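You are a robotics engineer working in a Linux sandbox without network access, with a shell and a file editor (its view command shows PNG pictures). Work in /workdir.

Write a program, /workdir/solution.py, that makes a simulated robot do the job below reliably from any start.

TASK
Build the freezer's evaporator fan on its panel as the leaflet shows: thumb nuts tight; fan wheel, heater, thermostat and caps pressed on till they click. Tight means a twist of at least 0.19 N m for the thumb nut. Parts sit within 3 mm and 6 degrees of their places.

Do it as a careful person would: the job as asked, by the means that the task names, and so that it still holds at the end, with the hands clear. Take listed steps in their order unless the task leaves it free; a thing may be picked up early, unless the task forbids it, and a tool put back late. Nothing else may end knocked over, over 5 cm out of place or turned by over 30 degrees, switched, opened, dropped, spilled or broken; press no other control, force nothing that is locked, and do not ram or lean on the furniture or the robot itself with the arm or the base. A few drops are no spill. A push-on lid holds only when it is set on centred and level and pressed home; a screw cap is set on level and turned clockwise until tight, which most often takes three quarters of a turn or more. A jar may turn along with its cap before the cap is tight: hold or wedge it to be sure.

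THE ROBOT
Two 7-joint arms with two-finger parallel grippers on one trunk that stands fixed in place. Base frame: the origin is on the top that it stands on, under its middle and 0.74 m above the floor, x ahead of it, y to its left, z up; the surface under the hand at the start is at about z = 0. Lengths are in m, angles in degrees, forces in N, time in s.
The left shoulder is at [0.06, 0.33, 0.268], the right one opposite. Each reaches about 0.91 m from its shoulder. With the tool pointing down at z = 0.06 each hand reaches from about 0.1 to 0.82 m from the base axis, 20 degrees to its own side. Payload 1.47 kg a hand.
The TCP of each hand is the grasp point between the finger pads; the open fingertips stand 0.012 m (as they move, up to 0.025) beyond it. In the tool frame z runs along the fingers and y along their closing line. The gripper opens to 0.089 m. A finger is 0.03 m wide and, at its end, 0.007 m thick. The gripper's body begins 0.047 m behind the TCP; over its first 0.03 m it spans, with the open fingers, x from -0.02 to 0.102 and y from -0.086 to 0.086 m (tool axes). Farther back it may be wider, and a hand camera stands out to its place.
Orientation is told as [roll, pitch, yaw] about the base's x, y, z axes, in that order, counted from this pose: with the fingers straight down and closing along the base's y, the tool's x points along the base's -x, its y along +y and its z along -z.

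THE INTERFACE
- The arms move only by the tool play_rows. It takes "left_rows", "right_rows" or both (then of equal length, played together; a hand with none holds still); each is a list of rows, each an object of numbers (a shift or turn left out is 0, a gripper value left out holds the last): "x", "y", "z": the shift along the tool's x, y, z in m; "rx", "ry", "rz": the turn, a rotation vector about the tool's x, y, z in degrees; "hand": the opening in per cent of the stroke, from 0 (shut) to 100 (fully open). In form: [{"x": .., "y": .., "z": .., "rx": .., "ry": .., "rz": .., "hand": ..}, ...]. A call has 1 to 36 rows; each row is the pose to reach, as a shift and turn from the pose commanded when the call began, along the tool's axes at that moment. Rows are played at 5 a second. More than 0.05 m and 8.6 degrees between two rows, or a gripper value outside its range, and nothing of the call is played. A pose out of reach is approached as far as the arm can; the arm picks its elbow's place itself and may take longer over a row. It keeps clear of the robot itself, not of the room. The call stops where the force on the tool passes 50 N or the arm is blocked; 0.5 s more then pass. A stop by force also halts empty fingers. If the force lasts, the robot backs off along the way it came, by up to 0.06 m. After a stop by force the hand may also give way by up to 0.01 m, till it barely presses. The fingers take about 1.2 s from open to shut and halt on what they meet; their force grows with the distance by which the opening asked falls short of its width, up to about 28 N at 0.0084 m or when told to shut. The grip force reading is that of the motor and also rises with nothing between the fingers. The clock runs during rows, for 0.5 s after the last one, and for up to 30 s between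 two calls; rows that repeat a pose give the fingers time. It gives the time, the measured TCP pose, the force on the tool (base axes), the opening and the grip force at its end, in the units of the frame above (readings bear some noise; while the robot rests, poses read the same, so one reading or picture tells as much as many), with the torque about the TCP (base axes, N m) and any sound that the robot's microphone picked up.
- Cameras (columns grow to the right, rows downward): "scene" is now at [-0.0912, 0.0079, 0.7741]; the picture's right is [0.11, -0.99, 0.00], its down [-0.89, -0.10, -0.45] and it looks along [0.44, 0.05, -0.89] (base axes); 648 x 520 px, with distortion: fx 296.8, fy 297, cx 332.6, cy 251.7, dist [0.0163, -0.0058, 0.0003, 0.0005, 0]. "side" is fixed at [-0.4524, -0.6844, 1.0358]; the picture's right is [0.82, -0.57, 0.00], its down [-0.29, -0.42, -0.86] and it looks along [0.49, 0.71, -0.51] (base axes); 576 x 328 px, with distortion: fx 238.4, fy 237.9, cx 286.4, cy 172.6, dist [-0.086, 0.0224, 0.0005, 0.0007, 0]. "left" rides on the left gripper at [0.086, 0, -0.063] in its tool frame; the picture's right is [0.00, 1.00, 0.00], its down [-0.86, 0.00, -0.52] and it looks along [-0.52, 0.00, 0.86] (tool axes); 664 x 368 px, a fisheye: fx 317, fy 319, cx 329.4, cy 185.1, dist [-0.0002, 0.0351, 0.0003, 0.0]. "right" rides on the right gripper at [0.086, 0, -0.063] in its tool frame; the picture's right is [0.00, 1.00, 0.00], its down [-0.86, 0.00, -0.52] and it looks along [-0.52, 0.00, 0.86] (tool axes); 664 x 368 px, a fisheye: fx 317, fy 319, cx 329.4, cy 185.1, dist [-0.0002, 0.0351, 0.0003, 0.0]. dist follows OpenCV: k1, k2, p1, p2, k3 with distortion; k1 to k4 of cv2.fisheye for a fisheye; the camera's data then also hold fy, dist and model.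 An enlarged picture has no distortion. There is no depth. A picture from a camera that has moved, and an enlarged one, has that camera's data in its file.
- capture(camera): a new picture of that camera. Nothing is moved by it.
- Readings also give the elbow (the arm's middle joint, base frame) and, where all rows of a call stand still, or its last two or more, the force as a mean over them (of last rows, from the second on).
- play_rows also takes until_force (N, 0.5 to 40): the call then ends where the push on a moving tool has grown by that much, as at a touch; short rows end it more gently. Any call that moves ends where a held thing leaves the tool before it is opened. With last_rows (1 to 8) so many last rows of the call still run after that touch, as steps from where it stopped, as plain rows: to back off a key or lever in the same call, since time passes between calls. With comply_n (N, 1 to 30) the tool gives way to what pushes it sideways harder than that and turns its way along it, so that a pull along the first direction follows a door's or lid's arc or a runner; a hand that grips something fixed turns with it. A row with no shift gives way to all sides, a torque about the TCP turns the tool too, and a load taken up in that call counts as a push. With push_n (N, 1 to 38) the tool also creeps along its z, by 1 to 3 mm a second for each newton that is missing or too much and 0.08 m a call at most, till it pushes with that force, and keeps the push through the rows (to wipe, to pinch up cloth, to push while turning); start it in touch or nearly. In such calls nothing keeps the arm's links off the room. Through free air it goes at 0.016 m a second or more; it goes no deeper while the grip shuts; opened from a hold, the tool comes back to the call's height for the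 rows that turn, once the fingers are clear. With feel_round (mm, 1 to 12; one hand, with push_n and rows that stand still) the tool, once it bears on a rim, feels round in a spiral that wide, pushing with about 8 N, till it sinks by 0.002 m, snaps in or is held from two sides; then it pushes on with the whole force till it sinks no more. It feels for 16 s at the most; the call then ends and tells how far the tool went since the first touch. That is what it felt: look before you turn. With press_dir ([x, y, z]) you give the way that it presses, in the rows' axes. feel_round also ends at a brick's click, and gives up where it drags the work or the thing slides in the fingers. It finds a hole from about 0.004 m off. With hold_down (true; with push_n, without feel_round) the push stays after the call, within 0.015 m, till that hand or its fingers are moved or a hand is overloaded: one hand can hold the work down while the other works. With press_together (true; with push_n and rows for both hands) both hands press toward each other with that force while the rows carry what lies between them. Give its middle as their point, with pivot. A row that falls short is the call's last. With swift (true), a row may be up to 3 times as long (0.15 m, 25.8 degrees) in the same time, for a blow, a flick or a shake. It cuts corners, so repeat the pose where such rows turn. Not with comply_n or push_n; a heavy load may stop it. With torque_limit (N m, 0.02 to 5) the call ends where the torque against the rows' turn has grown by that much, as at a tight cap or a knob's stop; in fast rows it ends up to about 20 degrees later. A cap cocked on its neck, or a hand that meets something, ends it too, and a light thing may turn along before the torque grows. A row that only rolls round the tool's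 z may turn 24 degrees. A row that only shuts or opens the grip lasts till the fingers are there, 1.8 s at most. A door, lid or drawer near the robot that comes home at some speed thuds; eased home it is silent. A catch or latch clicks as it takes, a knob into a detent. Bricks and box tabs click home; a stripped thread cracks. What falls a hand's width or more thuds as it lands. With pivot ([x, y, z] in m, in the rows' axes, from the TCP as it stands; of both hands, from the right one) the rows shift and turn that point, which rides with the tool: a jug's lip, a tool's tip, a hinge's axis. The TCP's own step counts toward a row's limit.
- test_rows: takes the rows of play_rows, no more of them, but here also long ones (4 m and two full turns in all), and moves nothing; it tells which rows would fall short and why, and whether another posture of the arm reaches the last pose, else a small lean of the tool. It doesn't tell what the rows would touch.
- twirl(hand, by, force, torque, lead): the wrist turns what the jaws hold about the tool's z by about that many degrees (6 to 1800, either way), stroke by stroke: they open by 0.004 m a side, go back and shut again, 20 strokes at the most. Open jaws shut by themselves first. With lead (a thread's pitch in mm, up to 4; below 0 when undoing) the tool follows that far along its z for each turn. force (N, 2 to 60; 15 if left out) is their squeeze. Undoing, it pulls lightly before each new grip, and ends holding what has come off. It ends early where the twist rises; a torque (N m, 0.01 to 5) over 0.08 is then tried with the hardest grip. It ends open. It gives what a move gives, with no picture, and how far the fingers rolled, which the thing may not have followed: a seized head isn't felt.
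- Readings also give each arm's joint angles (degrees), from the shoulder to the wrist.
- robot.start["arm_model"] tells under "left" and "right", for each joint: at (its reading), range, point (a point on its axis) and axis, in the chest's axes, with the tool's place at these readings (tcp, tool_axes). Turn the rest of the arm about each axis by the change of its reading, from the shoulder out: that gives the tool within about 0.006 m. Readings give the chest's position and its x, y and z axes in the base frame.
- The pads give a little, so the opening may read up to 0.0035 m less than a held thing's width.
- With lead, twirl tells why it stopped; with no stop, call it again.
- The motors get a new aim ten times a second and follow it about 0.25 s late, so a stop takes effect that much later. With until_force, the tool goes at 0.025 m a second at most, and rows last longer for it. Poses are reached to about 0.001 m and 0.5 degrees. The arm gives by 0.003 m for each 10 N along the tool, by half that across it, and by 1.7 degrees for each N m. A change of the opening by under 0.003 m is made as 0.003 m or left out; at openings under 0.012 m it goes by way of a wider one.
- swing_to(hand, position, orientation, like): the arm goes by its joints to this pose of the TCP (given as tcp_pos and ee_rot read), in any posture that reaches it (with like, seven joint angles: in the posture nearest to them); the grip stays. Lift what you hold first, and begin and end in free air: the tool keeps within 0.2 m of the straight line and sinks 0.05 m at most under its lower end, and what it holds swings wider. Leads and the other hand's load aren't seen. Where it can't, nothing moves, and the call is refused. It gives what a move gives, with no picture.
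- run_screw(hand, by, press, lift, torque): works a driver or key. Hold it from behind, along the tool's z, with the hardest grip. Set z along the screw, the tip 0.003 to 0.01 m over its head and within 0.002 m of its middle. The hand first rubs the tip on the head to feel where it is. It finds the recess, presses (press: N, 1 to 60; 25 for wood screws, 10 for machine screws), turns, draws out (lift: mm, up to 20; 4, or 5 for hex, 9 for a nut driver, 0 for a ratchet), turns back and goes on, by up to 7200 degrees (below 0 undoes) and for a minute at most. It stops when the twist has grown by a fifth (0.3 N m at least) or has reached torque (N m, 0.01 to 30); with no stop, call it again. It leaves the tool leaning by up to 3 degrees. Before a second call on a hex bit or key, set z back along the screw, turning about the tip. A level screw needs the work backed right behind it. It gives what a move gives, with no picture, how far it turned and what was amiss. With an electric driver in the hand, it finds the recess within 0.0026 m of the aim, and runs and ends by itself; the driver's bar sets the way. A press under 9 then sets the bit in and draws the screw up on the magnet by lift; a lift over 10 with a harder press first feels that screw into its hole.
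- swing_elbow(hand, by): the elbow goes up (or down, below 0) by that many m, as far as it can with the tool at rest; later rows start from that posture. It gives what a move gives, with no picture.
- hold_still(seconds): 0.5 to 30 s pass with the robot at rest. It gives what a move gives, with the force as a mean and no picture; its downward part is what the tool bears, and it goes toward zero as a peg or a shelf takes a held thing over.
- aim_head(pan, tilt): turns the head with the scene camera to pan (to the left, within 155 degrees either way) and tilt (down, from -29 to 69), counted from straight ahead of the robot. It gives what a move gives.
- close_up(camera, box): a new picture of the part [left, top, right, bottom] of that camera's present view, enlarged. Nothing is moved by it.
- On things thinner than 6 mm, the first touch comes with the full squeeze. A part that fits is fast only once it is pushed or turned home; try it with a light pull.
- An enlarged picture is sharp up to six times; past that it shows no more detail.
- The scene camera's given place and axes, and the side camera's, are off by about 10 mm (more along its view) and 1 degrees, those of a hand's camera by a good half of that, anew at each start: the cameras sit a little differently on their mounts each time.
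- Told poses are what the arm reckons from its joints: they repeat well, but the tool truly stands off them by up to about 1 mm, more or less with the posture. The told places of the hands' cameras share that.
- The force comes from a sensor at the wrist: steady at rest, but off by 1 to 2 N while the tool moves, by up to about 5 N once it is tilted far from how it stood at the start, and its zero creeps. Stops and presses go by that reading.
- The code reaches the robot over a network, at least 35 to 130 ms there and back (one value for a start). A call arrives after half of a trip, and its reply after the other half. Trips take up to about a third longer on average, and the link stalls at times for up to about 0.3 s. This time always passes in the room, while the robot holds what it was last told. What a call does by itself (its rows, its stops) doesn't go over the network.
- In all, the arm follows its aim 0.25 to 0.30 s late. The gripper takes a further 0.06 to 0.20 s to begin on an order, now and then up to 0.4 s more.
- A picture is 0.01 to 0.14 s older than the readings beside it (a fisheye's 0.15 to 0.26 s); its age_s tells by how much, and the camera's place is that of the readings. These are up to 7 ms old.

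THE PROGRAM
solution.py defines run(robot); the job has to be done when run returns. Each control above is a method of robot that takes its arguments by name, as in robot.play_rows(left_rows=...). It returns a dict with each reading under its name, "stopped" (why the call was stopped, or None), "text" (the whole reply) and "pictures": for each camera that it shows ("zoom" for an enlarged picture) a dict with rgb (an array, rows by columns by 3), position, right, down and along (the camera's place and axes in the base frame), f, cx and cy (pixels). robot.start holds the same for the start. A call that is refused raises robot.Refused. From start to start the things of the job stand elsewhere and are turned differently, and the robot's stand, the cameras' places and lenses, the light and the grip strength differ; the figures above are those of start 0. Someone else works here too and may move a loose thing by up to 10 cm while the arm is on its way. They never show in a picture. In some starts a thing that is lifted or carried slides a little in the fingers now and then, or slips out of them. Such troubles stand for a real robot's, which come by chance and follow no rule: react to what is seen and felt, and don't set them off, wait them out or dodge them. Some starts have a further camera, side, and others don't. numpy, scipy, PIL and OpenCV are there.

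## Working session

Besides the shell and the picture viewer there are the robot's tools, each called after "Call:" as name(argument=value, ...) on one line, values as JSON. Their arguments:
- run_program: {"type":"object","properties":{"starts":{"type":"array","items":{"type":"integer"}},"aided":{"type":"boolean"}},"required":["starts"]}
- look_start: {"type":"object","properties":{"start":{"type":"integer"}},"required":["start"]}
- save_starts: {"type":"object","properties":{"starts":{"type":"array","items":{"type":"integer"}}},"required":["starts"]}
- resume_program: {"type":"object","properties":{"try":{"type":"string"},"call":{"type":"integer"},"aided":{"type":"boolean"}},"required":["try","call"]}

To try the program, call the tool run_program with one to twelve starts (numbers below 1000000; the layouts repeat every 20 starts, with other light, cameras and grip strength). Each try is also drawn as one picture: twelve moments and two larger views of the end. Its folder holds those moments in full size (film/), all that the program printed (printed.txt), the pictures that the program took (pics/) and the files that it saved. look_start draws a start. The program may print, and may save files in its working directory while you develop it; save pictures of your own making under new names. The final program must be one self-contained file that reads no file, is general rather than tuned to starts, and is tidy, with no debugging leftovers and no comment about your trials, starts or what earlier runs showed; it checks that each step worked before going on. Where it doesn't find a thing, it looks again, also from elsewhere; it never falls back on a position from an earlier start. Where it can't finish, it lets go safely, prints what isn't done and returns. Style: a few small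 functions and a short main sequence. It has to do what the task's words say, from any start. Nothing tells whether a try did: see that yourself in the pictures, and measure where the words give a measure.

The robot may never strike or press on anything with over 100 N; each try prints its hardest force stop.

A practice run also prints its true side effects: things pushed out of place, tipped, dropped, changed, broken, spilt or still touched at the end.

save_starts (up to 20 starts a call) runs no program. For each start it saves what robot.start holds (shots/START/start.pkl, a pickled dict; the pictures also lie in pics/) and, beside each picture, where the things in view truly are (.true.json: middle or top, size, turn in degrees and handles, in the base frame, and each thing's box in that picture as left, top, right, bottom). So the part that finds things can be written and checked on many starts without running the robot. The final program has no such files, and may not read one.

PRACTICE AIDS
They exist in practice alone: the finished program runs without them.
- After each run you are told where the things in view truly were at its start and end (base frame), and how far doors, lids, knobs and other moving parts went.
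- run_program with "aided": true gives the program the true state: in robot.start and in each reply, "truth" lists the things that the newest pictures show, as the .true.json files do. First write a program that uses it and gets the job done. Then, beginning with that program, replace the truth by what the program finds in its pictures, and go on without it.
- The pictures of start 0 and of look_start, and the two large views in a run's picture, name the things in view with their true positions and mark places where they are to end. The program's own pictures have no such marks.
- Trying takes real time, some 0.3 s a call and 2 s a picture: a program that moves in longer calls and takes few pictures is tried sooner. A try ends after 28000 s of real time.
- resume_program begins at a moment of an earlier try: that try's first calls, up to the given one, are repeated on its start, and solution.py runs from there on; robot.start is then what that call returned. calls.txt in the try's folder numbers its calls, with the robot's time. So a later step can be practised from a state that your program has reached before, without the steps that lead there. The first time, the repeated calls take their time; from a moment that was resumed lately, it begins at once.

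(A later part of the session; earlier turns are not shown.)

```bash
cd /workdir && cat src/c_parts.py src/d_hand.py
```

```text
# ---------------------------------------------------------------- the panel and its parts

# The panel's frame lies under the fan's axis; its x points to the heater, its y to the motor's coil.
PILLARS = [(x, y) for x in (-64, 64) for y in (-64, 64)]
STUDS = [(-46, 0), (46, 0)]
SIDES = (-1, 1)
PLATE = (-89, 199, -94.3, 94.3, 1.4, 11.4)


def panel_shape(with_outline):
    def strip(x, y0, y1, z0, z1):
        return [((x, y0, z0), (x, y0, z1)), ((x, y0, z1), (x, y1, z1)), ((x, y1, z1), (x, y1, z0))]

    guides = [line for s in SIDES for line in strip(30.9 * s, 31, 44.9, 12, 39.5)]
    clips = [line for a in SIDES for b in SIDES for line in strip(127 + 10.3 * a, 61.1 * b, 70.9 * b, 13.4, 31.9)]
    return Shape(
        cylinders=[(*p, 7.37, 12, 116, 5.93) for p in PILLARS] + [(*p, 3, 116, 142.8) for p in PILLARS]
        + [(*p, 3, 12, 86.9) for p in STUDS] + [(0, 0, 16, 12, 17.1), (171, 30, 14.5, 12, 19.8)],
        boxes=[(-26, 26, 30.1, 45.9, 12, 25.2), (119.2, 134.8, 76.2, 79.9, 12, 28.6),
               (119.2, 134.8, -79.9, -76.2, 12, 28.6)],
        circles=[(0, 0, 12.55, 17.1), (171, 30, 10.3, 19.8)] + [(*p, 1.65, 145) for p in PILLARS]
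        + [(*p, 1.95, 88.3) for p in STUDS],
        lines=guides + clips + Shape(boxes=[PLATE] * with_outline).lines,
        bulk=[(*PLATE[:5], 9), (25.5, 30.5, 31.5, 44.5, 11, 36), (-30.5, -25.5, 31.5, 44.5, 11, 36),
              (118, 136, 61.5, 71, 11, 25), (118, 136, -71, -61.5, 11, 25)])


def tube(radius, height, bore):
    return Shape([(0, 0, radius, 0, height)], circles=[(0, 0, bore, 0), (0, 0, bore, height)])


def nut_shape(faceted):
    if not faceted:
        return Shape([(0, 0, 6.9, 0, 3.9), (0, 0, 12.7, 4, 14)], circles=[(0, 0, 3.3, 0), (0, 0, 3.3, 14)])
    corners = [(12.93 * np.cos(a), 12.93 * np.sin(a)) for a in np.radians(range(0, 361, 30))]
    lines = [((*a, z), (*b, z)) for a, b in zip(corners, corners[1:]) for z in (4, 14)]
    return Shape([(0, 0, 6.9, 0, 3.9)], circles=[(0, 0, 3.3, 0), (0, 0, 3.3, 14)], lines=lines, bulk=[(0, 0, 12.6, 4, 14)])


def wheel_shape():
    outline = [(11.8, -25.7, 3), (35, -35.6, 3), (44, -35.9, 3)] + [(50, 32.8 * k, 10 + 7 * k) for k in np.linspace(-1, 1, 7)]
    outline += [(44, 35.9, 17), (35, 35.6, 17), (11.8, 25.7, 17)]
    blades = [[moved(upright(yaw=a + blade), (r, 0, z)) for r, a, z in outline] for blade in range(0, 360, 90)]
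    return Shape([(0, 0, 11.8, 16, 29)], lines=[line for b in blades for line in zip(b, b[1:])], bulk=[(0, 0, 49, 0, 2.5)])


def guard_shape():
    return Shape([(0, 0, 15.1, 0, 16)] + [(*p, 8, 0, 4) for p in PILLARS], circles=[(*p, 3.7, 4) for p in PILLARS],
                 hoops=[(r, 4.5, 1.25) for r in (29.4, 43.4, 57.4)],
                 rods=[((0.19 * x, 0.19 * y, 2), (0.9 * x, 0.9 * y, 2), 2.2) for x, y in PILLARS])


PANEL, PANEL_DETAILS = panel_shape(True), panel_shape(False)


@dataclass(eq=False)
class Part:
    name: str
    shape: Shape
    colour: str
    patch: tuple          # radius and height of a circle on its top that has this colour
    size: float           # the radius that takes it all in
    width: float          # between the fingers
    tips: float           # the height to which the fingertips go
    period: int = 0       # the turn after which it looks the same; 0 if round
    turns: tuple = tuple(range(0, 360, 15))   # the turns against it with which the tool can hold it
    shifts: tuple = (0, -5, 5, -10, 10)   # how far off the fingers' middle it may be held, the best first
    lean: float = 0       # how the tool leans to take it
    centre: float = 0     # how far along its x the fingers' middle goes
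    rest: float = 0       # how high its origin is over the surface that it waits on
    share: float = 0.62   # how much of its outline a picture of it shows at the least
    rubber: bool = False
    large: bool = False


SPACER = Part("spacer", tube(7, 56, 3.5), "white", (5.3, 56), 7, 14, 32)
BUSH = Part("bush", tube(12, 14, 4.85), "black", (8.5, 14), 12, 24, 6, rubber=True)
NUT = Part("thumb nut", nut_shape(True), "gold", (8, 14), 13, 25.5, 3)
GROMMET = Part("grommet", tube(8, 12, 3.5), "red", (5.8, 12), 8, 16, 2, rubber=True)
CAP = Part("cap", Shape([(0, 0, 7.5, 0, 16), (0, 0, 7.4, 16, 19, 4.5)], circles=[(0, 0, 3.4, 0)]), "white", (2.5, 19), 7.5, 15, 3)
THERMOSTAT = Part("thermostat", Shape([(0, 0, 9.95, 0, 7.5), (0, 0, 11.4, 7.5, 19.5)]), "orange", (6, 20), 11.5, 23, 9.5)
WHEEL = Part("fan wheel", wheel_shape(), "white", (6, 30), 50, 23.6, 19, 90, large=True)
GUARD = Part("guard", guard_shape(), "black", (8, 16), 99, 30, 7, 90, large=True)
STRAP = Part("strap", Shape(boxes=[(-57.85, 57.85, -11.9, 11.9, -0.4, 9)], circles=[(0, 0, 4.4, 9)] + [(*p, 3.65, 9) for p in STUDS]),
             "blue", (8, 9), 59, 24, 2, 180, (0, 180), large=True)
HEATER = Part("heater", Turned(Shape([(0, 0, 6.1, -58, 58), (0, 0, 6.9, 58, 74.7), (0, 0, 6.9, -74.7, -58)]), pose(turn=(90, 0, 0))),
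              "tan", (2.5, 5.5), 75, 12, -5, 180, (90, 270), rest=7, large=True)
MOTOR = Part("motor", Shape([(0, 0, 16, 33, 37, 12), (0, 0, 4.5, 37, 46), (0, 0, 2.45, 47, 89.5)],
                            [(-24, 24, -22, 24.3, 13.5, 32.8), (17, 23.9, 24.3, 45.8, 13.3, 32.7), (-23.9, -17, 24.3, 45.8, 13.3, 32.7),
                             (15, 17, 24.5, 50, 9.2, 36.8), (-17, -15, 24.5, 50, 9.2, 36.8)],
                            bulk=[(-15, 15, 26, 47, 11, 35), (0, 0, 12, 9, 13), (0, 0, 4.5, 0, 9)]),
             "any", (8, 37), 55, 4.9, 54, 360, (0, 180), rest=3, large=True)
HOLDERS = {SPACER: Shape([(0, 0, 2.5, 0, 27)]), MOTOR: Shape([(0, 0, 19, -3, 9)], [(-15, 15, 31, 45, -3, 11)])}


def toppled(part):
    """What a small part is like on its side, with its foot toward x, and on its head."""
    length, reversible = part.patch[1], part in (SPACER, BUSH, GROMMET)
    shape, middle = (nut_shape(False), 9) if part is NUT else (part.shape, length / 2)
    on_side = replace(part, shape=Turned(shape, pose((middle, 0, part.width / 2), (0, -90, 0))),
                      patch=(3, part.width), size=max(length, part.width) / 2, tips=1.2, shifts=(4,), lean=-20, share=0.5,
                      period=180 if reversible else 360, turns=(0, 180) if reversible else (0,))
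    if part is SPACER:
        on_side.shifts, on_side.lean = (0, -7, -14), -30
    if part is BUSH:
        on_side.colour = "dark"
    on_head = replace(part, shape=Turned(part.shape, pose((0, 0, length), (0, 180, 0))), patch=(5.3, length),
                      tips=2, shifts=(4,), lean=-30)
    return [] if part.large else [on_side] if reversible else [on_side, on_head]


COLOURS = {
    "any": lambda r, g, b: True,
    "white": lambda r, g, b: min(r, g, b) > 0.72 * max(r, g, b) and g > 70,
    "black": lambda r, g, b: min(r, g, b) > 0.6 * max(r, g, b) - 8,
    "dark": lambda r, g, b: 0.6 * max(r, g, b) - 8 < min(r, g, b) < 85,
    "gold": lambda r, g, b: b < 0.75 * g and 0.7 * g < r < 1.5 * g,
    "red": lambda r, g, b: r > 1.4 * max(g, b),
    "orange": lambda r, g, b: r > 1.1 * g > 1.2 * b,
    "blue": lambda r, g, b: b > 1.25 * r and b > 1.1 * g,
    "tan": lambda r, g, b: r > 0.95 * b,
}

# The leaflet's steps: a part, its seat on the panel, the height at which it has to be lined up with it,
# what makes it fast, and the height of the motor's shaft if it has to get over that first.
Step = namedtuple("Step", "part seat entry hold shaft", defaults=["nothing", 0])
STEPS = [
    *[Step(SPACER, upright(*p, 12), 88.3) for p in STUDS],
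    Step(BUSH, upright(0, 0, 12), 17, "ring"),
    Step(MOTOR, upright(0, 0, 17), 26),
    Step(BUSH, upright(0, 0, 54), 63, shaft=108),
    Step(STRAP, upright(0, 0, 68), 88.3, shaft=108),
    *[Step(NUT, upright(*p, 77), 88.3, "thread") for p in STUDS],
    Step(WHEEL, upright(0, 0, 93), 108, "click"),
    Step(THERMOSTAT, upright(171, 30, 13), 21, "click"),
    Step(HEATER, upright(127, 0, 27.5), 38, "click"),
    *[Step(GROMMET, upright(*p, 116), 145) for p in PILLARS],
    Step(GUARD, upright(0, 0, 129.3), 145),
    *[Step(CAP, upright(*p, 133.1), 145, "click") for p in PILLARS],
]


# ---------------------------------------------------------------- the arms

CARRY = 245   # the TCP's height when it travels
OPENING, RELEASE = 9, 6   # how much wider than a part the jaws stand to take it, and to let it go
DOWN = np.diag([-1.0, 1, -1, 1])   # the tool's axes with the fingers straight down
MOUNT = np.array([[0, -0.8562, -0.5166, 86], [1, 0, 0, 0], [0, -0.5166, 0.8562, -64], [0, 0, 0, 1]])
LINKS = [(0, 0, 0), (0, 0, 293), (52.5, 0, 0), (-77.4, 0, 342.5), (0, 0, 0), (-76, 0, 97), (0, 0, 149.8)]
WRIST_STAGES = [(0, 40), (50, 20), (100, 17), (145, 10), (160, -30)]
JOINT_RANGE = np.array([[-168, 168], [-109, 111], [-168, 168], [4, 176], [-168, 168], [-88, 171], [-168, 168]])


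def finger_length(gap):
    """How far the fingertips stand beyond the TCP."""
    return np.sqrt(55 ** 2 - (gap / 2 - 9) ** 2) - 30


def gripper(gap):
    """The gripper's bulk in the tool frame."""
    g, tip = gap / 2, finger_length(gap)
    finger = [(-15, 15, g, g + thick, tip - upper, tip - lower)
              for lower, upper, thick in ((0, 10, 9), (10, 28, 15), (28, 44, 22), (44, 56, 29), (56, 100, max(41, 55 - g)))]
    other = [(x0, x1, -y1, -y0, z0, z1) for x0, x1, y0, y1, z0, z1 in finger]
    body = [(-22, 22, -48, 48, -75, -48), (-50, 38, -45, 45, -125, -75), (38, 70, -12, 12, -100, -70), (70, 102, -14, 14, -85, -48)]
    return finger + other + body


def tool_pose(side, joints):
    T = pose((60, 330 * side, 268))
    for k, (angle, link) in enumerate(zip(joints, LINKS)):
        T = T @ pose(turn=(0, angle, 0) if k % 2 else (0, 0, -side * angle)) @ pose(link)
    return T @ upright(yaw=180)


def postures(side, T, flipped):
    """Joint angles that give the tool pose T, with the wrist on the shoulder's side of the tool or, flipped, beyond it."""
    def about_y(a):
        return pose(turn=(0, np.degrees(a), 0))[:3, :3]

    upper, fore = np.array([52.5, 0, 293]), np.array([-77.4, 0, 342.5])
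    shoulder, axis = np.array([60, 330 * side, 268]), T[:3, 2]
    outward = (T[:3, 3] - shoulder) * (1, 1, 0)
    if flipped and np.linalg.norm(outward) > 300:
        return []
    outward = unit(outward - axis * (outward @ axis))
    offset = -0.866 * outward + 0.5 * side * np.cross(outward, axis) if flipped else outward
    span = T[:3, 3] - 246.8 * axis - 76 * offset - shoulder
    bend = (span @ span - upper @ upper - fore @ fore) / (2 * np.linalg.norm(upper) * np.linalg.norm(fore))
    q4 = np.arccos(np.clip(bend, -1, 1)) + np.arctan2(upper[0], upper[2]) - np.arctan2(fore[0], fore[2])
    local = about_y(-q4) @ upper + fore
    cosine = local[2] / np.hypot(span @ axis, span @ offset)
    if max(abs(bend), abs(cosine)) >= 1:
        return []
    found, R6 = [], np.c_[-offset, np.cross(offset, axis), axis]
    for elbow in SIDES:
        a = np.arctan2(span @ offset, span @ axis) + elbow * np.arccos(cosine)
        forearm = np.cos(a) * axis + np.sin(a) * offset
        normal = (span - local[2] * forearm) / local[0]
        R4 = np.c_[normal, np.cross(forearm, normal), forearm]
        R3, M, N = R4 @ about_y(-q4), R4.T @ R6, R6.T @ T[:3, :3]
        for s in SIDES:
            q = np.degrees([np.arctan2(s * R3[1, 2], s * R3[0, 2]), s * np.arccos(np.clip(R3[2, 2], -1, 1)),
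                            np.arctan2(s * R3[2, 1], -s * R3[2, 0]), q4, np.arctan2(-M[0, 1], M[1, 1]),
                            np.arctan2(-M[2, 0], M[2, 2]), np.arctan2(-N[1, 0], -N[0, 0])])
            q[::2] *= -side
            if np.all(q > JOINT_RANGE[:, 0]) and np.all(q < JOINT_RANGE[:, 1]):
                found.append(q)
    return sorted(found, key=lambda q: abs(q[2]))


class Hand:
    """One arm with its gripper and camera."""

    def __init__(self, robot, name):
        self.robot, self.name, self.side = robot, name, 1 if name == "left" else -1
        self.reply, self.mount = robot.start, MOUNT
        self.aim, self.parked = self.pose, False   # the pose that was last commanded
        self.part = self.held = None   # what it holds, and that part's pose in the tool frame
        self.gauged, self.clicked = None, False   # the part's fit when it was gripped, and whether it has clicked since

    def call(self, control, **arguments):
        """Runs a control; returns why it was stopped, or None."""
        self.reply = self.listen(getattr(self.robot, control)(**arguments))
        if self.part and self.gap < self.part.width / 2:
            self.aim = self.pose
            self.release()   # the fingers may have shut on a stud
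            raise Setback("the part slipped out of the fingers")
        return self.reply["stopped"] or ("out of reach" if "out of reach" in self.reply["text"] else None)

    def listen(self, reply):
        self.clicked |= "snap" in reply["text"] or "click" in reply["text"]
        return reply

    def read(self, key):
        return np.array(self.reply[f"{self.name}_{key}"])

    @property
    def pose(self):
        turn = Rotation.from_euler("xyz", self.read("ee_rot"), degrees=True)
        return pose(1000 * self.read("tcp_pos"), turn.as_rotvec(degrees=True)) @ DOWN

    @property
    def gap(self):
        return 1000 * float(self.read("finger_gap"))

    @property
    def flipped(self):
        return abs(self.read("joint angles")[4]) > 100

    def reach(self, T):
        """How far a pose is from this arm's shoulder, seen from above."""
        return np.hypot(T[0, 3] - 60, T[1, 3] - 330 * self.side)

    def rows(self, goal, step=40.0):
        way = as_vector(inverse(self.aim) @ goal)
        n = min(35, int(max(np.linalg.norm(way[:3]) / step, np.linalg.norm(way[3:5]) / 6, abs(way[5]) / 6)) + 1)
        way[:3] /= 1000
        rows = [dict(zip(("x", "y", "z", "rx", "ry", "rz"), (way * min(k, n) / n).tolist())) for k in range(1, n + 2)]
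        return {f"{self.name}_rows": rows}

    def move(self, goal, step=40.0, **options):
        stopped = self.call("play_rows", **self.rows(goal, step), **options)
        self.aim = self.pose if stopped or "push_n" in options else goal
        if self.part and self.part.rubber and "left the tool" in (stopped or ""):   # a light grip is often taken for none
            return self.move(goal, step, **options)
        return stopped

    def lift(self, by, step=40.0, **options):
        return self.move(raised(self.aim, by), step, **options)

    def work(self, control, **arguments):
        """Runs a control that moves the tool by itself; returns why it was stopped, or None."""
        stopped = self.call(control, **arguments)
        self.aim = self.pose
        return stopped

    def can_move(self, goal):
        return "short" not in self.robot.test_rows(**self.rows(goal))["text"]

    def open(self, gap):
        for _ in range(3):
            if not self.call("play_rows", **{f"{self.name}_rows": [{"hand": min(100.0, gap / 0.889)}]}):
                return
            self.aim = self.pose

    def grip(self, part):
        """Shuts the fingers on a part. Rubber is held lightly, so that its hole stays open."""
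        self.open(part.width - 2.5 if part.rubber else 0)

    def release(self):
        part, self.part = self.part, None
        self.open(part.width + RELEASE)

    def swing_to(self, goal, joints):
        turn = Rotation.from_matrix((goal @ DOWN)[:3, :3]).as_euler("xyz", degrees=True)
        try:
            self.call("swing_to", hand=self.name, position=(goal[:3, 3] / 1000).tolist(), orientation=turn.tolist(),
                      like=[float(q) for q in joints])
        except self.robot.Refused:
            return False
        self.aim, self.parked = goal if apart(self.pose, goal) < 2 else self.pose, False
        return apart(self.pose, goal) < 5

    def change_sides(self):
        """Takes the wrist to the tool's other side, with the arm drawn in and the hand raised."""
        for roll, pitch in WRIST_STAGES[::-1 if self.flipped else 1]:
            joints = (0, -60, 0, 150, roll, pitch, 0)
            self.swing_to(tool_pose(self.side, joints), joints)

    def swing(self, goal, flipped=False):
        """Goes to a pose through free air; tells whether it got there."""
        options = postures(self.side, goal, flipped)
        if options and flipped != self.flipped:
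            self.change_sides()
        if not options or flipped != self.flipped:
            return False
        return self.swing_to(goal, options[0]) or self.can_move(goal) and not self.move(goal)

    def look(self, middle=None, size=None):
        """An enlarged picture of so many mm round a point, or of as much as one takes in."""
        time.sleep(0.2)
        camera, centre, half = self.pose @ self.mount, np.array([329.4, 185.1]), 184
        if middle is not None:
            p = moved(inverse(camera), middle)
            centre = centre + 318 * np.arctan2(np.hypot(*p[:2]), p[2]) * unit(p[:2])
            half = np.clip(318 * np.arctan(size / 2 / np.linalg.norm(p)), 50, 184)
        centre = np.clip(centre, half, np.array([664, 368]) - half)
        box = [int(v) for v in np.r_[centre - half, centre + half]]
        picture = self.listen(self.robot.close_up(camera=self.name, box=box))["pictures"]["zoom"]
        gap = max(self.gap, self.part.width) if self.part else self.gap
        return View(picture, camera, [(Shape(bulk=gripper(gap)[:10]), self.pose)])
```

```bash
cd /workdir && cat src/e_bench.py
```

```text
# ---------------------------------------------------------------- finding things

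TRAY, RIM = 4, 14   # the heights of the trays' floors and rims
ABOVE = np.array([0, 0, 500.0])
TILES = np.array([(x, y) for x in range(100, 600, 90) for y in range(-630, 700, 90)])
LOOKOUTS = [(330, 330, 90), (330, -230, 270), (330, 460, 90), (330, -110, 270), (330, 200, 90), (330, -360, 270),
            (420, 330, 180), (420, -260, 180), (300, 420, 270), (300, -330, 90), (330, 60, 90), (330, 60, 270)]


@dataclass(eq=False)
class Thing:
    part: Part
    pose: np.ndarray
    urgent: bool = False   # it sits askew on its seat
    phantom: bool = False   # a closer look did not show it
    heading: tuple = (0, 0, 0)   # the tool's x axis when the hand came for it


class Bench:
    """What is known of the work."""

    def __init__(self):
        self.panel, self.done = None, []   # the panel's pose and the steps that are done
        self.loose, self.taken = [], []   # things that wait, and things as they lay before they were taken
        self.failed = []   # things as they were thought to lie when a go with them failed
        self.upset = set()   # the names of the parts that may have fallen
        self.trays = {}   # for each side: half the tray's length and width, and its pose
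        self.bumps = []   # openings and tool poses at which the fingers were blocked

    def mounted(self):
        return [(step.part.shape, self.panel @ step.seat) for step in self.done]

    def solids(self, but=None):
        loose = [(thing.part.shape, thing.pose) for thing in self.loose if thing is not but]
        return [(PANEL, self.panel)] + self.mounted() + loose

    def known(self, part):
        return [thing for thing in self.loose if thing.part.name == part.name]

    def holders(self):
        return [(HOLDERS[thing.part], thing.pose) for thing in self.taken if thing.part in HOLDERS]

    def failures(self, thing):
        return [other for other in self.failed if other.part.name == thing.part.name and apart(other.pose, thing.pose) < thing.part.size]

    def in_tray(self, T):
        return any((np.abs(inverse(tray) @ T)[:2, 3] < (a, b)).all() for a, b, tray in self.trays.values())

    def may_lean(self, part):
        """Whether such a part may have come to rest on something else."""
        return part.size > 20 and part.name in self.upset

    def missing(self):
        """The kinds of parts of which fewer are known than are still needed."""
        needed = [step.part for step in STEPS[len(self.done):]]
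        return [part for part in dict.fromkeys(needed) if len(self.known(part)) < needed.count(part)]


def level(T):
    return upright(*T[:2, 3], 0, yaw_of(T))


def fit_panel(view, bench, start, rough, others=(), least=80):
    """The panel's pose in a picture, or None if it isn't near start."""
    def others_at(T):
        return [(step.part.shape, T @ step.seat) for step in bench.done] + list(others)

    if rough:
        start = fit([view], PANEL, level(start), (8, 8, rough, 0.5, 0.5, 3), 6, others_at(start)).pose
    found = fit([view], PANEL_DETAILS, start, (1.5, 1.5, 1, 0.25, 0.25, 0.5), 1.5, others_at(start), raised(start, 80))
    return found.pose if found.share > 0.45 and found.count > least else None


def search_panel(view, bench, middle, radius, others=()):
    mounted = [(step.part.shape, step.seat) for step in bench.done]
    for _, start in search(view, PANEL, np.eye(4), middle, radius, range(0, 360, 3), 4, mounted):
        found = fit_panel(view, bench, start, 4, others)
        if found is not None:
            return found


def hover(hand, x, y, z=CARRY, prefer=180):
    """Brings the hand over a place, with its camera turned about the way that is preferred."""
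    yaws = sorted(range(0, 360, 15), key=lambda yaw: abs(wrapped(yaw - prefer)))
    return any(hand.swing(upright(x, y, z, yaw) @ DOWN) for yaw in yaws)


def find_panel(hand, bench):
    for x, y, yaw in ((310, 70, 90), (310, 70, 270), (310, 170, 180), (310, -30, 180), (400, 70, 90), (240, 70, 270)):
        if hover(hand, x, y, 320, yaw):
            found = search_panel(hand.look(), bench, (x, y), 220)
            if found is not None:
                bench.panel = found
                return
    raise Trouble("the panel was not found")


def solve_mount(seen, panel):
    """The camera's mount and the panel's pose that best explain pairs of a tool pose and the panel's pose to the camera."""
    def solution(v):
        return pose(v[:3], v[3:6]) @ MOUNT, level(panel) @ pose((*v[6:8], 0), v[8:])

    def errors(v):
        mount, place = solution(v)
        wrong = [as_vector(inverse(place @ upright(z=80)) @ tool @ mount @ T @ upright(z=80)) for tool, T in seen]
        return np.r_[(np.array(wrong) / (0.2, 0.2, 0.3, 0.08, 0.08, 0.08)).ravel(), v[:6] / (5, 5, 5, 0.6, 0.6, 0.6)]

    return solution(least_squares(errors, np.zeros(11), loss="soft_l1").x)


def calibrate(hand, bench):
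    """Finds how the camera sits on the hand, from pictures of the panel while the wrist turns."""
    x, y = bench.panel[:2, 3]
    outward, shots = np.degrees(np.arctan2(y - 330 * hand.side, x - 60)), []
    for turn in (45, 135, 225, 315):
        goal = upright(x, y, CARRY, outward + turn) @ DOWN
        hand.move(goal) if shots else hand.swing(goal)
        shots.append((hand.pose, hand.look()))
    for _ in range(4):
        seen = []
        for tool, view in shots:
            view.camera = tool @ hand.mount
            found = fit_panel(view, bench, bench.panel, 4)
            found = search_panel(view, bench, (x, y), 130) if found is None else found
            if found is not None:
                seen.append((tool, inverse(view.camera) @ found))
        if len(seen) < 2:
            raise Trouble("the panel could not be measured")
        hand.mount, bench.panel = solve_mount(seen, bench.panel)


def has_colour(view, part, T, known=False):
    """Whether a part's top has its colour. Glare bleaches it: that passes for a thing that is known to be there."""
    radius, height = part.patch
    a = np.arange(12) * np.pi / 6
    colour = view.colour(moved(T, np.c_[radius * np.cos(a), radius * np.sin(a), 0 * a + height]))
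    tinged = part.colour in ("gold", "orange") and colour[2] < 0.93 * colour[0]
    return COLOURS[part.colour](*colour) or colour.max() > 240 and (known or tinged)


def share_in_sight(view, part, T, others):
    """How much of a part's outline the picture would show."""
    eye = moved(inverse(T), view.camera[:3, 3])
    points = part.shape.edges(eye, 3)[0]
    return view.shows(moved(T, points[~part.shape.hides(points, eye, -0.2)]), others).mean()


def fit_part(views, part, starts, slack, reach, others, frame=None, give=0.01):
    """The best fit of a part from any of these starts; slack leaves out the turn about its axis."""
    spins, turn = ((0, 10, -10), 13) if part is NUT else ((0,), 170 / part.size if part.period else 0.01)
    found = max((fit(views, part.shape, start @ upright(yaw=spin), (*slack, turn), reach, others, frame, give)
                 for start in starts for spin in spins), key=merit)
    spun = 0 if part.period else yaw_of(inverse(starts[0]) @ found.pose)
    return found._replace(pose=found.pose @ upright(yaw=-spun))


def fit_loose(view, bench, thing, doubt=-0.07):
    """The fit of a loose thing near its pose, or None if the picture doesn't show it there."""
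    part, others = thing.part, bench.solids(but=thing)
    flat = [raised(level(thing.pose), TRAY + part.rest)] * bench.may_lean(part)
    found = fit_part([view], part, [thing.pose] + flat, (3, 3, 1.5, 0.1, 0.1), 3, others)
    for reach in (3, 5, 2) if bench.may_lean(part) else ():
        freer = fit_part([view], part, [found.pose], (6, 6, 8, 8, 8), reach, others)
        found = freer if freer.share > found.share + 0.04 and freer.pose[2, 3] > -2 else found
    sunk = part is NUT and found.pose[2, 3] < TRAY * bench.in_tray(found.pose) - 3   # as one on its head seems to be
    if found.share > part.share + doubt and found.count > 15 and not sunk and has_colour(view, part, found.pose, thing in bench.loose):
        return found


def overlaps(part, T, solids):
    points = part.shape.edges(ABOVE, 4)[0]
    points = moved(T, np.vstack([points] + [points * (0.5, 0.5, 0) + (0, 0, z) for z in (2, 4, 8)]))
    return any(shape.distances(moved(inverse(place), points)).min() < -1.2 for shape, place in solids)


def find_trays(view, bench):
    """Notes where a teal tray is, if the picture shows more of it than is known."""
    r, g, b = cv2.GaussianBlur(view.rgb, (0, 0), 1.2).transpose(2, 0, 1)
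    teal = (np.minimum(g, b) > 1.35 * r + 3) & (b < 1.35 * g) & (g < 1.35 * b)
    teal = cv2.morphologyEx(teal.astype(np.uint8), cv2.MORPH_OPEN, np.ones((5, 5), np.uint8))
    for outline in cv2.findContours(teal, cv2.RETR_EXTERNAL, cv2.CHAIN_APPROX_SIMPLE)[0]:
        (x, y), (length, width), yaw = cv2.minAreaRect(view.on_level(outline[:, 0], RIM)[:, :2].astype(np.float32))
        a, b, _ = bench.trays.get(y > 0, (80, 80, None))
        if 4.2 * a * b < length * width and max(length, width) < 340:
            bench.trays[y > 0] = (length / 2, width / 2, upright(x, y, 0, yaw))


def guesses(view, bench, part, tiles):
    """Rough poses in which a picture may show a part round these places."""
    def best(stances, middles, radius):
        found = [(score, T) for stance in stances for middle in middles
                 for score, T in search(view, part.shape, stance, middle, radius, yaws, cell, most=30 if part.lean else 4)
                 if score > 0.3 and (not part.lean or has_colour(view, part, T))]
        return [T for _, T in sorted(found, key=lambda guess: -guess[0])[:12]]

    cell, standing = 3 if part.large else 1.5, upright(z=TRAY + part.rest)
    yaws = np.arange(0, part.period or 1, 110 * cell / part.size)
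    poses = best([standing], tiles, 46)
    if part.lean:
        poses = [T @ upright(yaw=turn) for T in poses for turn in range(0, part.period or 1, 90)]
    if poses and part is MOTOR and bench.may_lean(part):
        leans = [(tilt * np.cos(a), tilt * np.sin(a), 0) for tilt in (12, 24, 36) for a in np.radians(np.arange(0, 360, 720 / tilt))]
        poses += best([standing @ pose(turn=lean) for lean in leans], [poses[0][:2, 3]], 40)
    return poses


def sightings(view, bench, part, tiles):
    """Where a picture shows a part round these places: pairs of a score and a thing."""
    for start in guesses(view, bench, part, tiles):
        if part.name in bench.upset and overlaps(part, start, [(PANEL, bench.panel)]):
            sight = start[:3, 3] - view.camera[:3, 3]
            start = pose(sight * (PLATE[5] - TRAY) / sight[2]) @ start
        thing = Thing(part, start)
        doubt = 0.04 * sum(other.phantom for other in bench.failures(thing))
        doubt += 0.8 - part.share if part.lean and not bench.in_tray(start) else 0
        found = not overlaps(part, start, bench.solids()) and fit_loose(view, bench, thing, doubt)
        if found and share_in_sight(view, part, found.pose, bench.solids()) > 0.6:
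            yield found.share - doubt, Thing(part, found.pose)


def candidates(view, bench, name, tiles):
    """The sightings of a kind of part, in any way that it may lie, the best first."""
    part = next(step.part for step in STEPS if step.part.name == name)
    stances = [part] + toppled(part) * (name in bench.upset)
    return sorted((pair for stance in stances for pair in sightings(view, bench, stance, tiles)), key=lambda pair: -pair[0])


def survey(hand, bench):
    """Brings the list of loose parts up to date with what the hand's camera sees."""
    view, middle = hand.look(), hand.pose[:2, 3]
    find_trays(view, bench)
    for thing in list(bench.loose):
        near = np.hypot(*(thing.pose[:2, 3] - middle)) < 150
        if near and share_in_sight(view, thing.part, thing.pose, bench.solids(but=thing)) > 0.6:
            found = fit_loose(view, bench, thing)
            if found:
                thing.pose = found.pose
            else:
                bench.loose.remove(thing)
    pixels = view.project(np.c_[TILES, np.zeros(len(TILES))])[0] / view.rgb.shape[1::-1]
    tiles = TILES[(np.abs(pixels - 0.5) < 0.6).all(1) & (np.hypot(*(TILES - middle).T) < 230)]
    for part in sorted(bench.missing(), key=lambda part: -part.size):
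        for _, thing in candidates(view, bench, part.name, tiles):
            if part in bench.missing() and not overlaps(thing.part, thing.pose, bench.solids()):
                bench.loose.append(thing)
```

```bash
cd /workdir && cat src/f_work.py
```

```text
# ---------------------------------------------------------------- choosing a way to hold

ROBOT = Shape(bulk=[(60, 330, 62, 0, 350), (60, -330, 62, 0, 350), (0, 0, 55, 0, 80), (0, 0, 84, 80, 108), (0, 0, 35, 108, 800)])
PARKED_ARM = Shape(bulk=[(0, 0, 140, 0, 350)])
LEAFLET = Shape(bulk=[(0, 200, -230, 230, -50, 450)])


def obstacles(bench, but=None):
    """What a hand must keep off. The leaflet leans back somewhere behind the panel."""
    corners = moved(bench.panel, [(x, y, 0) for x in PLATE[:2] for y in PLATE[2:4]])
    leaflet = pose((max(500, corners[:, 0].max() + 15), corners[:, 1].mean(), 0), (0, 15, 0))
    rims = [(Shape(bulk=[(-a, a, -b, 7 - b, 0, RIM), (-a, a, b - 7, b, 0, RIM), (-a, 7 - a, -b, b, 0, RIM), (a - 7, a, -b, b, 0, RIM)]), T)
            for a, b, T in bench.trays.values()]
    bumps = [(Shape(bulk=gripper(gap)[0:10:5]), raised(T, -10)) for gap, T in bench.bumps]
    return bench.solids(but) + bench.holders() + rims + bumps + [(ROBOT, np.eye(4)), (LEAFLET, leaflet)]


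def crowding(T, gap, solids):
    """A cost that grows as the gripper's underside, or the back of the wrist, comes close to things."""
    underside = [(x, y, z1) for x0, x1, y0, y1, _, z1 in gripper(gap)
                 for x in np.linspace(x0, x1, int(x1 - x0) // 4 + 2) for y in np.linspace(y0, y1, int(y1 - y0) // 4 + 2)]
    wrist = [(-52 * np.cos(a), 52 * np.sin(a), z) for a in np.radians(range(-90, 91, 15)) for z in range(-90, -330, -12)]
    points = moved(T, underside + wrist * int(tilt_of(T) < 140))
    distances = np.concatenate([shape.distances(moved(inverse(place), points)) for shape, place in solids])
    return 100 * np.exp(-np.maximum(distances, -6) / 2).sum()


def overhead(T):
    return raised(T, CARRY - T[2, 3])


def arrive(hand, goals, gap, solids, dislike=lambda T: 0):
    """Brings the hand over the best of these poses, in a posture in which it can go down to it; returns which."""
    options, solids = [], solids + [(PARKED_ARM, upright(60, -330 * hand.side))]
    for k, goal in enumerate(goals):
        cost = crowding(goal, gap, solids) + dislike(goal) + 2 * (180 - tilt_of(goal))
        for flipped in (False, True):
            joints = [postures(hand.side, T, flipped) for T in (goal, overhead(goal))]
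            if all(joints):
                roll, spin = joints[0][0][[4, 6]]
                strain = 12 * (spin / 170) ** 4 + 15 * abs(np.sin(np.radians(roll))) + 20 * (flipped != hand.flipped)
                options.append((cost + strain, k, flipped))
    for _, k, flipped in sorted(options)[:30]:
        margin = pose(2.5 * unit((60, 330 * hand.side, 0) - goals[k][:3, 3] * (1, 1, 0)))
        if hand.swing(overhead(goals[k]), flipped) and hand.can_move(margin @ goals[k]):
            return k
    raise Setback("the arm can't get there")


def grips(part, leans=None):
    """Poses of the tool that hold a part, in the part's frame."""
    return [upright(part.centre, 0, part.tips + 15 * abs(np.sin(np.radians(lean))), turn) @ pose((shift, 0, 0), (0, lean, 0))
            @ upright(z=finger_length(part.width)) @ DOWN
            for turn in part.turns for lean in leans or [part.lean] for shift in part.shifts]


def awkwardness(bench, thing, way):
    """How hard it is to get the fingers round a thing, taken as the part way."""
    solids = obstacles(bench, thing)
    return min(crowding(thing.pose @ grip, way.width + OPENING, solids) for grip in grips(way))


# ---------------------------------------------------------------- the part in the hand

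def look_at(hand, part, T, margin, aside=0):
    middle = moved(T, (0, 0, part.patch[1] / 2)) + aside * hand.pose[:3, 1]
    return hand.look(middle, 2 * (max(part.size, part.patch[1] / 2) + margin))


def fit_held(hand, bench, margin, slides):
    """The held part's fit, in the tool frame, begun from where these slides between the fingertips would have left it."""
    part, tips = hand.part, upright(z=finger_length(hand.part.width) - 5)
    views = [look_at(hand, part, hand.pose @ hand.held, margin, aside) for aside in ((-50, 50) if part.size > 80 else (0,))]
    starts = [hand.pose @ tips @ slide @ inverse(tips) @ hand.held for slide in slides]
    reach, give = (2, 12) if part.rubber else (1.5, 0.01)
    found = fit_part(views, part, starts, (2, 0.7, 2, 0.5, 2), reach, bench.solids(), hand.pose @ tips, give)
    return found._replace(pose=inverse(hand.pose) @ found.pose)


def gauge_held(hand, bench):
    """Measures a part that has just been gripped, which may have rolled it; tells whether it was recognised."""
    rolls = [upright(x) for x in ((0,) if hand.part.large else (0, -2.5, 2.5, -5, 5))]
    hand.gauged = fit_held(hand, bench, 10, rolls)
    hand.held = hand.gauged.pose
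    return hand.gauged.share > 0.4


def measure_held(hand, bench):
    """Measures how the part sits between the fingers, unless too much of it is hidden."""
    found = fit_held(hand, bench, 8, [upright(yaw=twist) for twist in ((0, 2, -2, 4, -4) if hand.part is GUARD else (0,))])
    if found.count < 0.4 * hand.gauged.count:
        return
    if found.share < 0.8 * hand.gauged.share:
        slides = [pose((x, 0, z), (0, turn, 0)) for x in range(-6, 7, 3) for z in range(-9, 10, 3) for turn in (-10, 0, 10)]
        wider = fit_held(hand, bench, 18, slides)
        found = wider if wider.share > found.share + 0.08 else found
    recognised = found.share > 0.55 * hand.gauged.share
    if recognised:
        hand.held = found.pose
    if not recognised or tilt_of(hand.held) < 155:
        hand.open(0)   # shows whether it is still there
        hand.grip(hand.part)
        raise Setback("the part has shifted too far in the fingers")


def approach(hand, bench, thing):
    """Brings the open fingers just over a loose thing and measures it; returns the grip."""
    def dislike(T):
        off_centre = moved(inverse(T) @ thing.pose, (0, 0, part.tips))[0] / part.shifts[-1]
        return 50 * off_centre ** 2 + 10 * sum(T[:3, 0] @ other.heading > 0.8 for other in bench.failures(thing))

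    part, gap = thing.part, thing.part.width + OPENING
    options = grips(part, (0, -12) if hand.reach(thing.pose) < 150 and part is not NUT and not part.lean else None)
    grip = options[arrive(hand, [thing.pose @ option for option in options], gap, obstacles(bench, thing), dislike)]
    planned, thing.heading = crowding(thing.pose @ grip, gap, obstacles(bench, thing)), hand.pose[:3, 0]
    survey(hand, bench)
    thing.phantom = thing not in bench.loose
    if thing.phantom or crowding(thing.pose @ grip, gap, obstacles(bench, thing)) > 2 * planned + 20:
        raise Setback("things no longer lie as they did")
    hand.open(gap)
    hand.move(thing.pose @ raised(grip, 40), **({"until_force": 8} if planned > 100 else {}))
    view = look_at(hand, part, thing.pose, 15)
    found = fit_loose(view, bench, thing)
    bench.loose.remove(thing)
    if part.name in bench.upset and not part.large:
        for score, other in candidates(view, bench, part.name, [thing.pose[:2, 3]])[:1]:
            if not found or score > found.share + 0.02:
                bench.loose.append(other)
                raise Setback("the part lies otherwise than it seemed")
    if found:
        thing.pose = found.pose
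    elif share_in_sight(view, part, thing.pose, bench.solids()) > 0.4:
        thing.phantom = True
        raise Setback("the part is not where it was")
    return grip


def take(hand, bench, thing):
    """Picks a loose thing up."""
    part, grip = thing.part, approach(hand, bench, thing)
    if hand.move(thing.pose @ grip, 5, until_force=6) and apart(hand.pose, thing.pose @ grip) > (3 if part.lean else 2):
        bench.bumps.append((part.width + OPENING, hand.pose))
        raise Setback("the fingers did not get to the part")
    hand.grip(part)
    hand.part, hand.held, hand.clicked = part, inverse(hand.pose) @ thing.pose, False
    bench.taken, bench.bumps = bench.taken + [thing], []
    if abs(hand.gap - part.width) > 4 or not gauge_held(hand, bench):
        let_go(hand)
        raise Setback("the fingers missed the part")
    if "force" in (hand.lift(20, 4, until_force=9) or ""):
        let_go(hand)
        raise Setback("the part is held fast")
    withdraw(hand)


def withdraw(hand):
    for forward in (0, 8, 16):
        if hand.aim[2, 3] < CARRY - 5:
            hand.move(upright(forward) @ overhead(hand.aim))


def let_go(hand):
    hand.release()
    hand.lift(25, 10)


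def free_spot(hand, bench):
    """A roomy place in the tray on this hand's side."""
    def worth(spot):
        room = min(a - abs(spot[0]), b - abs(spot[1]), np.hypot(*(outlines[:, :2] - spot).T).min())
        return min(room, 45) - 0.05 * abs(hand.reach(tray @ upright(*spot)) - 330)

    a, b, tray = bench.trays.get(hand.side > 0, (100, 100, level(bench.taken[-1].pose)))
    outlines = np.vstack([moved(inverse(tray) @ T, shape.edges(ABOVE, 5)[0]) for shape, T in bench.solids() + bench.holders()])
    return tray @ upright(*max(((x, y) for x in np.linspace(-a, a, 31) for y in np.linspace(-b, b, 31)), key=worth), TRAY)


def put_down(hand, bench, lean=0, dislike=lambda T: 0):
    """Sets the held part down, feeling for the floor: a large one where it came from, a small one where there is room."""
    part, goals = hand.part, []
    place = next(thing.pose for thing in bench.taken if thing.part.name == part.name)
    if not part.large or hand.reach(place) > 600:
        place = free_spot(hand, bench)
    for turn in range(0, 360, part.period if part.large else 15):
        tool = upright(yaw=yaw_of(place @ upright(yaw=turn) @ inverse(hand.held) @ DOWN)) @ pose(turn=(0, lean, 0)) @ DOWN
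        goals.append(pose(place[:3, 3] - (tool @ hand.held)[:3, 3]) @ tool)
    goal = goals[arrive(hand, goals, part.width + RELEASE, obstacles(bench), dislike)]
    hand.move(raised(goal, 45))
    hand.move(raised(goal, -6), 2, until_force=4)
    let_go(hand)
    withdraw(hand)
    hover(hand, *place[:2, 3])
    survey(hand, bench)


def make_room(hand, bench, thing):
    """Moves small things aside that keep the fingers from this one."""
    gap = thing.part.width + OPENING
    for _ in range(3):
        solids = obstacles(bench, thing)
        best = min((thing.pose @ grip for grip in grips(thing.part)), key=lambda T: crowding(T, gap, solids))
        hindering = [other for other in bench.loose if other is not thing and not other.part.large
                     and crowding(best, gap, [(other.part.shape, other.pose)]) > 150]
        if not hindering:
            return
        take(hand, bench, hindering[0])
        put_down(hand, bench)


def stand_up(hand, bench, thing, part):
    """Gives a toppled part a quarter turn. If it lies where that can't be done, it is only moved to where it can."""
    lying = thing.part
    if lying.lean and awkwardness(bench, thing, lying) + 40 * len(bench.failures(thing)) > 70:
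        across = replace(lying, lean=0, tips=2, turns=part.turns, shifts=np.array(part.shifts) * max(1, lying.size / 10))
        by_ends = replace(lying, lean=0, tips=2, turns=(90, 270), shifts=part.shifts, width=part.patch[1],
                          centre=moved(lying.shape.T, (0, 0, part.patch[1] / 2))[0])
        ways = [across] if len(lying.turns) > 2 else [replace(across, turns=(0, 180)), by_ends]
        thing.part = min(ways, key=lambda way: awkwardness(bench, thing, way))
    take(hand, bench, thing)
    bench.failed = []
    if thing.part.lean:
        put_down(hand, bench, 60)
    else:
        put_down(hand, bench, 0, lambda T: awkwardness(bench, Thing(lying, T @ hand.held), lying))


# ---------------------------------------------------------------- putting it on

NUDGES = [(0, 0), (0, 0)] + [(r * np.cos(a), r * np.sin(a)) for r in (0.9, 1.7) for a in np.radians((0, 180, 60, 240, 120, 300))]


def measure_panel(hand, bench, rough=0):
    view, held = hand.look(), [(hand.part.shape, hand.pose @ hand.held)] if hand.part else []
    found = fit_panel(view, bench, bench.panel, rough, held, 25)
    if found is None:
        found = search_panel(view, bench, bench.panel[:2, 3], 130, held)
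    if found is None:
        raise Setback("the panel is not where it was")
    bench.panel = found


def height(hand, bench):
    """The held part's height in the panel's frame."""
    return (inverse(bench.panel) @ hand.pose @ hand.held)[2, 3]


def over_seat(hand, bench, seat, z):
    """The tool's pose that has the held part at this height over a seat."""
    return bench.panel @ raised(seat, z - seat[2, 3]) @ inverse(hand.held)


def hidden_share(part, T, eye, solids):
    """How much of a part's outline can't be seen from eye."""
    points = part.shape.edges(moved(inverse(T), eye), part.size / 6)[0]
    points = moved(T, points[~part.shape.hides(points, moved(inverse(T), eye), -0.2)])
    return np.any([shape.hides(moved(inverse(place), points), moved(inverse(place), eye), 1.5) for shape, place in solids], axis=0).mean()


def arrive_over_seat(hand, bench, step):
    """Brings the hand over a seat, turned so that it has room and sight; returns the seat, turned as the part would be."""
    def blindness(goal):
        T = raised(goal, max(step.entry, step.shaft) - step.seat[2, 3] + 2)
        facing_away = 1 + unit(moved(bench.panel, (20, 0, 0)) - goal[:3, 3]) @ goal[:3, 0]
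        return 4 * facing_away + 80 * hidden_share(step.part, T @ hand.held, (T @ hand.mount)[:3, 3], solids)

    solids = obstacles(bench)
    seats = [step.seat @ upright(yaw=turn) for turn in range(0, 360, step.part.period or 10)]
    goals = [over_seat(hand, bench, seat, seat[2, 3]) for seat in seats]
    return seats[arrive(hand, goals, step.part.width + RELEASE, solids, blindness)]


def line_up(hand, bench, step, seat):
    """Brings the held part just over its seat."""
    top = max(step.entry, step.shaft)
    for rough, z, pace, guard in ((1.5, top + 28, 40, {}), (0, top + 5, 8, {"until_force": 6})):
        measure_held(hand, bench)
        measure_panel(hand, bench, rough)
        if hand.move(over_seat(hand, bench, seat, z), pace, **guard):
            raise Setback("something is in the way")
    if step.shaft:
        hand.move(over_seat(hand, bench, seat, step.entry + 4), 3, until_force=5)
    if step.hold == "ring":
        hand.open(0)


def push_home(hand):
    """Pushes harder and harder till the part clicks."""
    for force in (12, 20, 28, 36):
        if not hand.clicked:
            hand.lift(-6 - 0.4 * force, 0.8, until_force=force)
    return hand.clicked


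def wriggle(hand, bench, low):
    """Turns a nut to and fro under a light push till it has sunk over the stud's tip."""
    for turn in (-25, 25, -25, 25):
        if height(hand, bench) > low:
            hand.move(hand.pose @ hand.held @ upright(yaw=turn) @ inverse(hand.held), push_n=8)
    return height(hand, bench) < low


def slide_on(hand, bench, step, seat):
    """Lowers the held part onto its seat, trying round about it where the part is blocked."""
    low = seat[2, 3]
    for nudge in NUDGES:
        measure_held(hand, bench)
        measure_panel(hand, bench)
        aim = upright(*nudge) @ seat
        for z, pace in ((step.entry + 1.5, 1), (max(step.entry - 4, low - 1), 0.8), (low + 3, 2.5), (low - 1.5, 0.8)):
            if z < height(hand, bench) and hand.move(over_seat(hand, bench, aim, z), pace, until_force=6):
                break
        if step.hold == "click" and push_home(hand):
            return
        if step.hold == "thread" and wriggle(hand, bench, low + 7):
            return
        if step.part.rubber and step.hold != "ring":
            measure_held(hand, bench)
        if step.hold in ("nothing", "ring") and height(hand, bench) < low + 2:
            return
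        hand.move(over_seat(hand, bench, aim, step.entry + 4), 4)
    raise Setback("the part does not go on")


def put_on(hand, bench, step):
    """Puts the held part on and lets it go; returns its seat."""
    seat = arrive_over_seat(hand, bench, step)
    line_up(hand, bench, step, seat)
    slide_on(hand, bench, step, seat)
    let_go(hand)
    return seat


# ---------------------------------------------------------------- seeing that it sits right

def measure_seated(hand, bench, step, seat):
    """The part's pose against its seat, or None if it isn't seen there."""
    measure_panel(hand, bench)
    T, part = bench.panel @ seat, step.part
    view = look_at(hand, part, raised(T, 3), 14)
    found = fit_part([view], part, [raised(T, z) for z in (0, 3, 6)], (1, 1, 2, 0.3, 0.3), 1.5, bench.solids())
    if found.share < 0.8:
        leans = [(0, 0), (12, 0), (-12, 0), (0, 12), (0, -12)][:1 if part.large else 5]
        starts = [raised(T, z) @ pose(turn=(*lean, 0)) for z in np.arange(0, step.entry - seat[2, 3] + 4, 3) for lean in leans]
        wider = fit_part([view], part, starts, (2, 2, 2, 4, 4), 2.5, bench.solids())
        found = wider if wider.share > found.share + 0.06 else found
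    if found.share > 0.5 and found.count > 70:
        return inverse(T) @ found.pose


def sits_right(off, leeway=1.0):
    return off is not None and np.hypot(*off[:2, 3]) < 4 and off[2, 3] < 2.2 * leeway and tilt_of(off) < 4 * leeway


def fingertips_at(hand, bench, seat, z, gap):
    """The tool's pose, turned as it is now, with the fingertips this far over a seat."""
    turn = yaw_of(inverse(bench.panel @ seat) @ hand.pose @ DOWN)
    return bench.panel @ seat @ upright(z=z + finger_length(gap), yaw=turn) @ DOWN


def tighten(hand, bench, step, seat):
    """Runs a nut down its stud till it has stood the twist twice in a row; returns its pose against its seat."""
    tight = 0
    for _ in range(12):
        off = measure_seated(hand, bench, step, seat)
        if off is None or np.hypot(*off[:2, 3]) > 4 or tight >= 2 and sits_right(off):
            return off
        hand.move(fingertips_at(hand, bench, seat, off[2, 3] + NUT.tips, NUT.width), 3, until_force=6)
        stopped = hand.work("twirl", hand=hand.name, by=720, force=15, torque=0.28, lead=1.5)
        tight = tight + 1 if "torque" in (stopped or "") else 0
    raise Trouble("a thumb nut does not get tight")


def press_down(hand, bench, step, seat, off):
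    """Presses a part home with the fingertips."""
    top = step.part.patch[1]
    hand.open(8)
    hand.move(fingertips_at(hand, bench, seat, top + 6 + (6 if off is None else off[2, 3]), 8), 4, until_force=6)
    hand.move(fingertips_at(hand, bench, seat, top - 5, 8), 1.5, until_force=14)
    if step.hold == "click":
        push_home(hand)
    hand.move(fingertips_at(hand, bench, seat, top + 18, 8), 6)
    hand.open(step.part.width + RELEASE)


def finish(hand, bench, step, seat):
    """Sees that a part which was let go is fast and sits right."""
    off = (tighten if step.hold == "thread" else measure_seated)(hand, bench, step, seat)
    if step.part.rubber and not sits_right(off, 0.6) or step.hold == "click" and off is not None and not hand.clicked:
        press_down(hand, bench, step, seat, off)
        off = measure_seated(hand, bench, step, seat)
    if off is None:
        raise Setback("the part is not on its seat")
    if not sits_right(off) or step.hold == "click" and not hand.clicked:
        bench.loose.append(Thing(step.part, bench.panel @ seat @ off, urgent=True))
        raise Setback("the part sits askew")
    withdraw(hand)
    bench.done.append(step)


def visit(hand, bench, step):
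    """Brings the empty hand where it would be after it had put a part on; returns the seat."""
    hand.held = inverse(grips(step.part)[0])
    hand.open(step.part.width + OPENING)
    seat = arrive_over_seat(hand, bench, step)
    measure_panel(hand, bench, 1.5)
    if hand.move(over_seat(hand, bench, seat, seat[2, 3] + 25), 5, until_force=5):
        hand.lift(10)
    return seat
```

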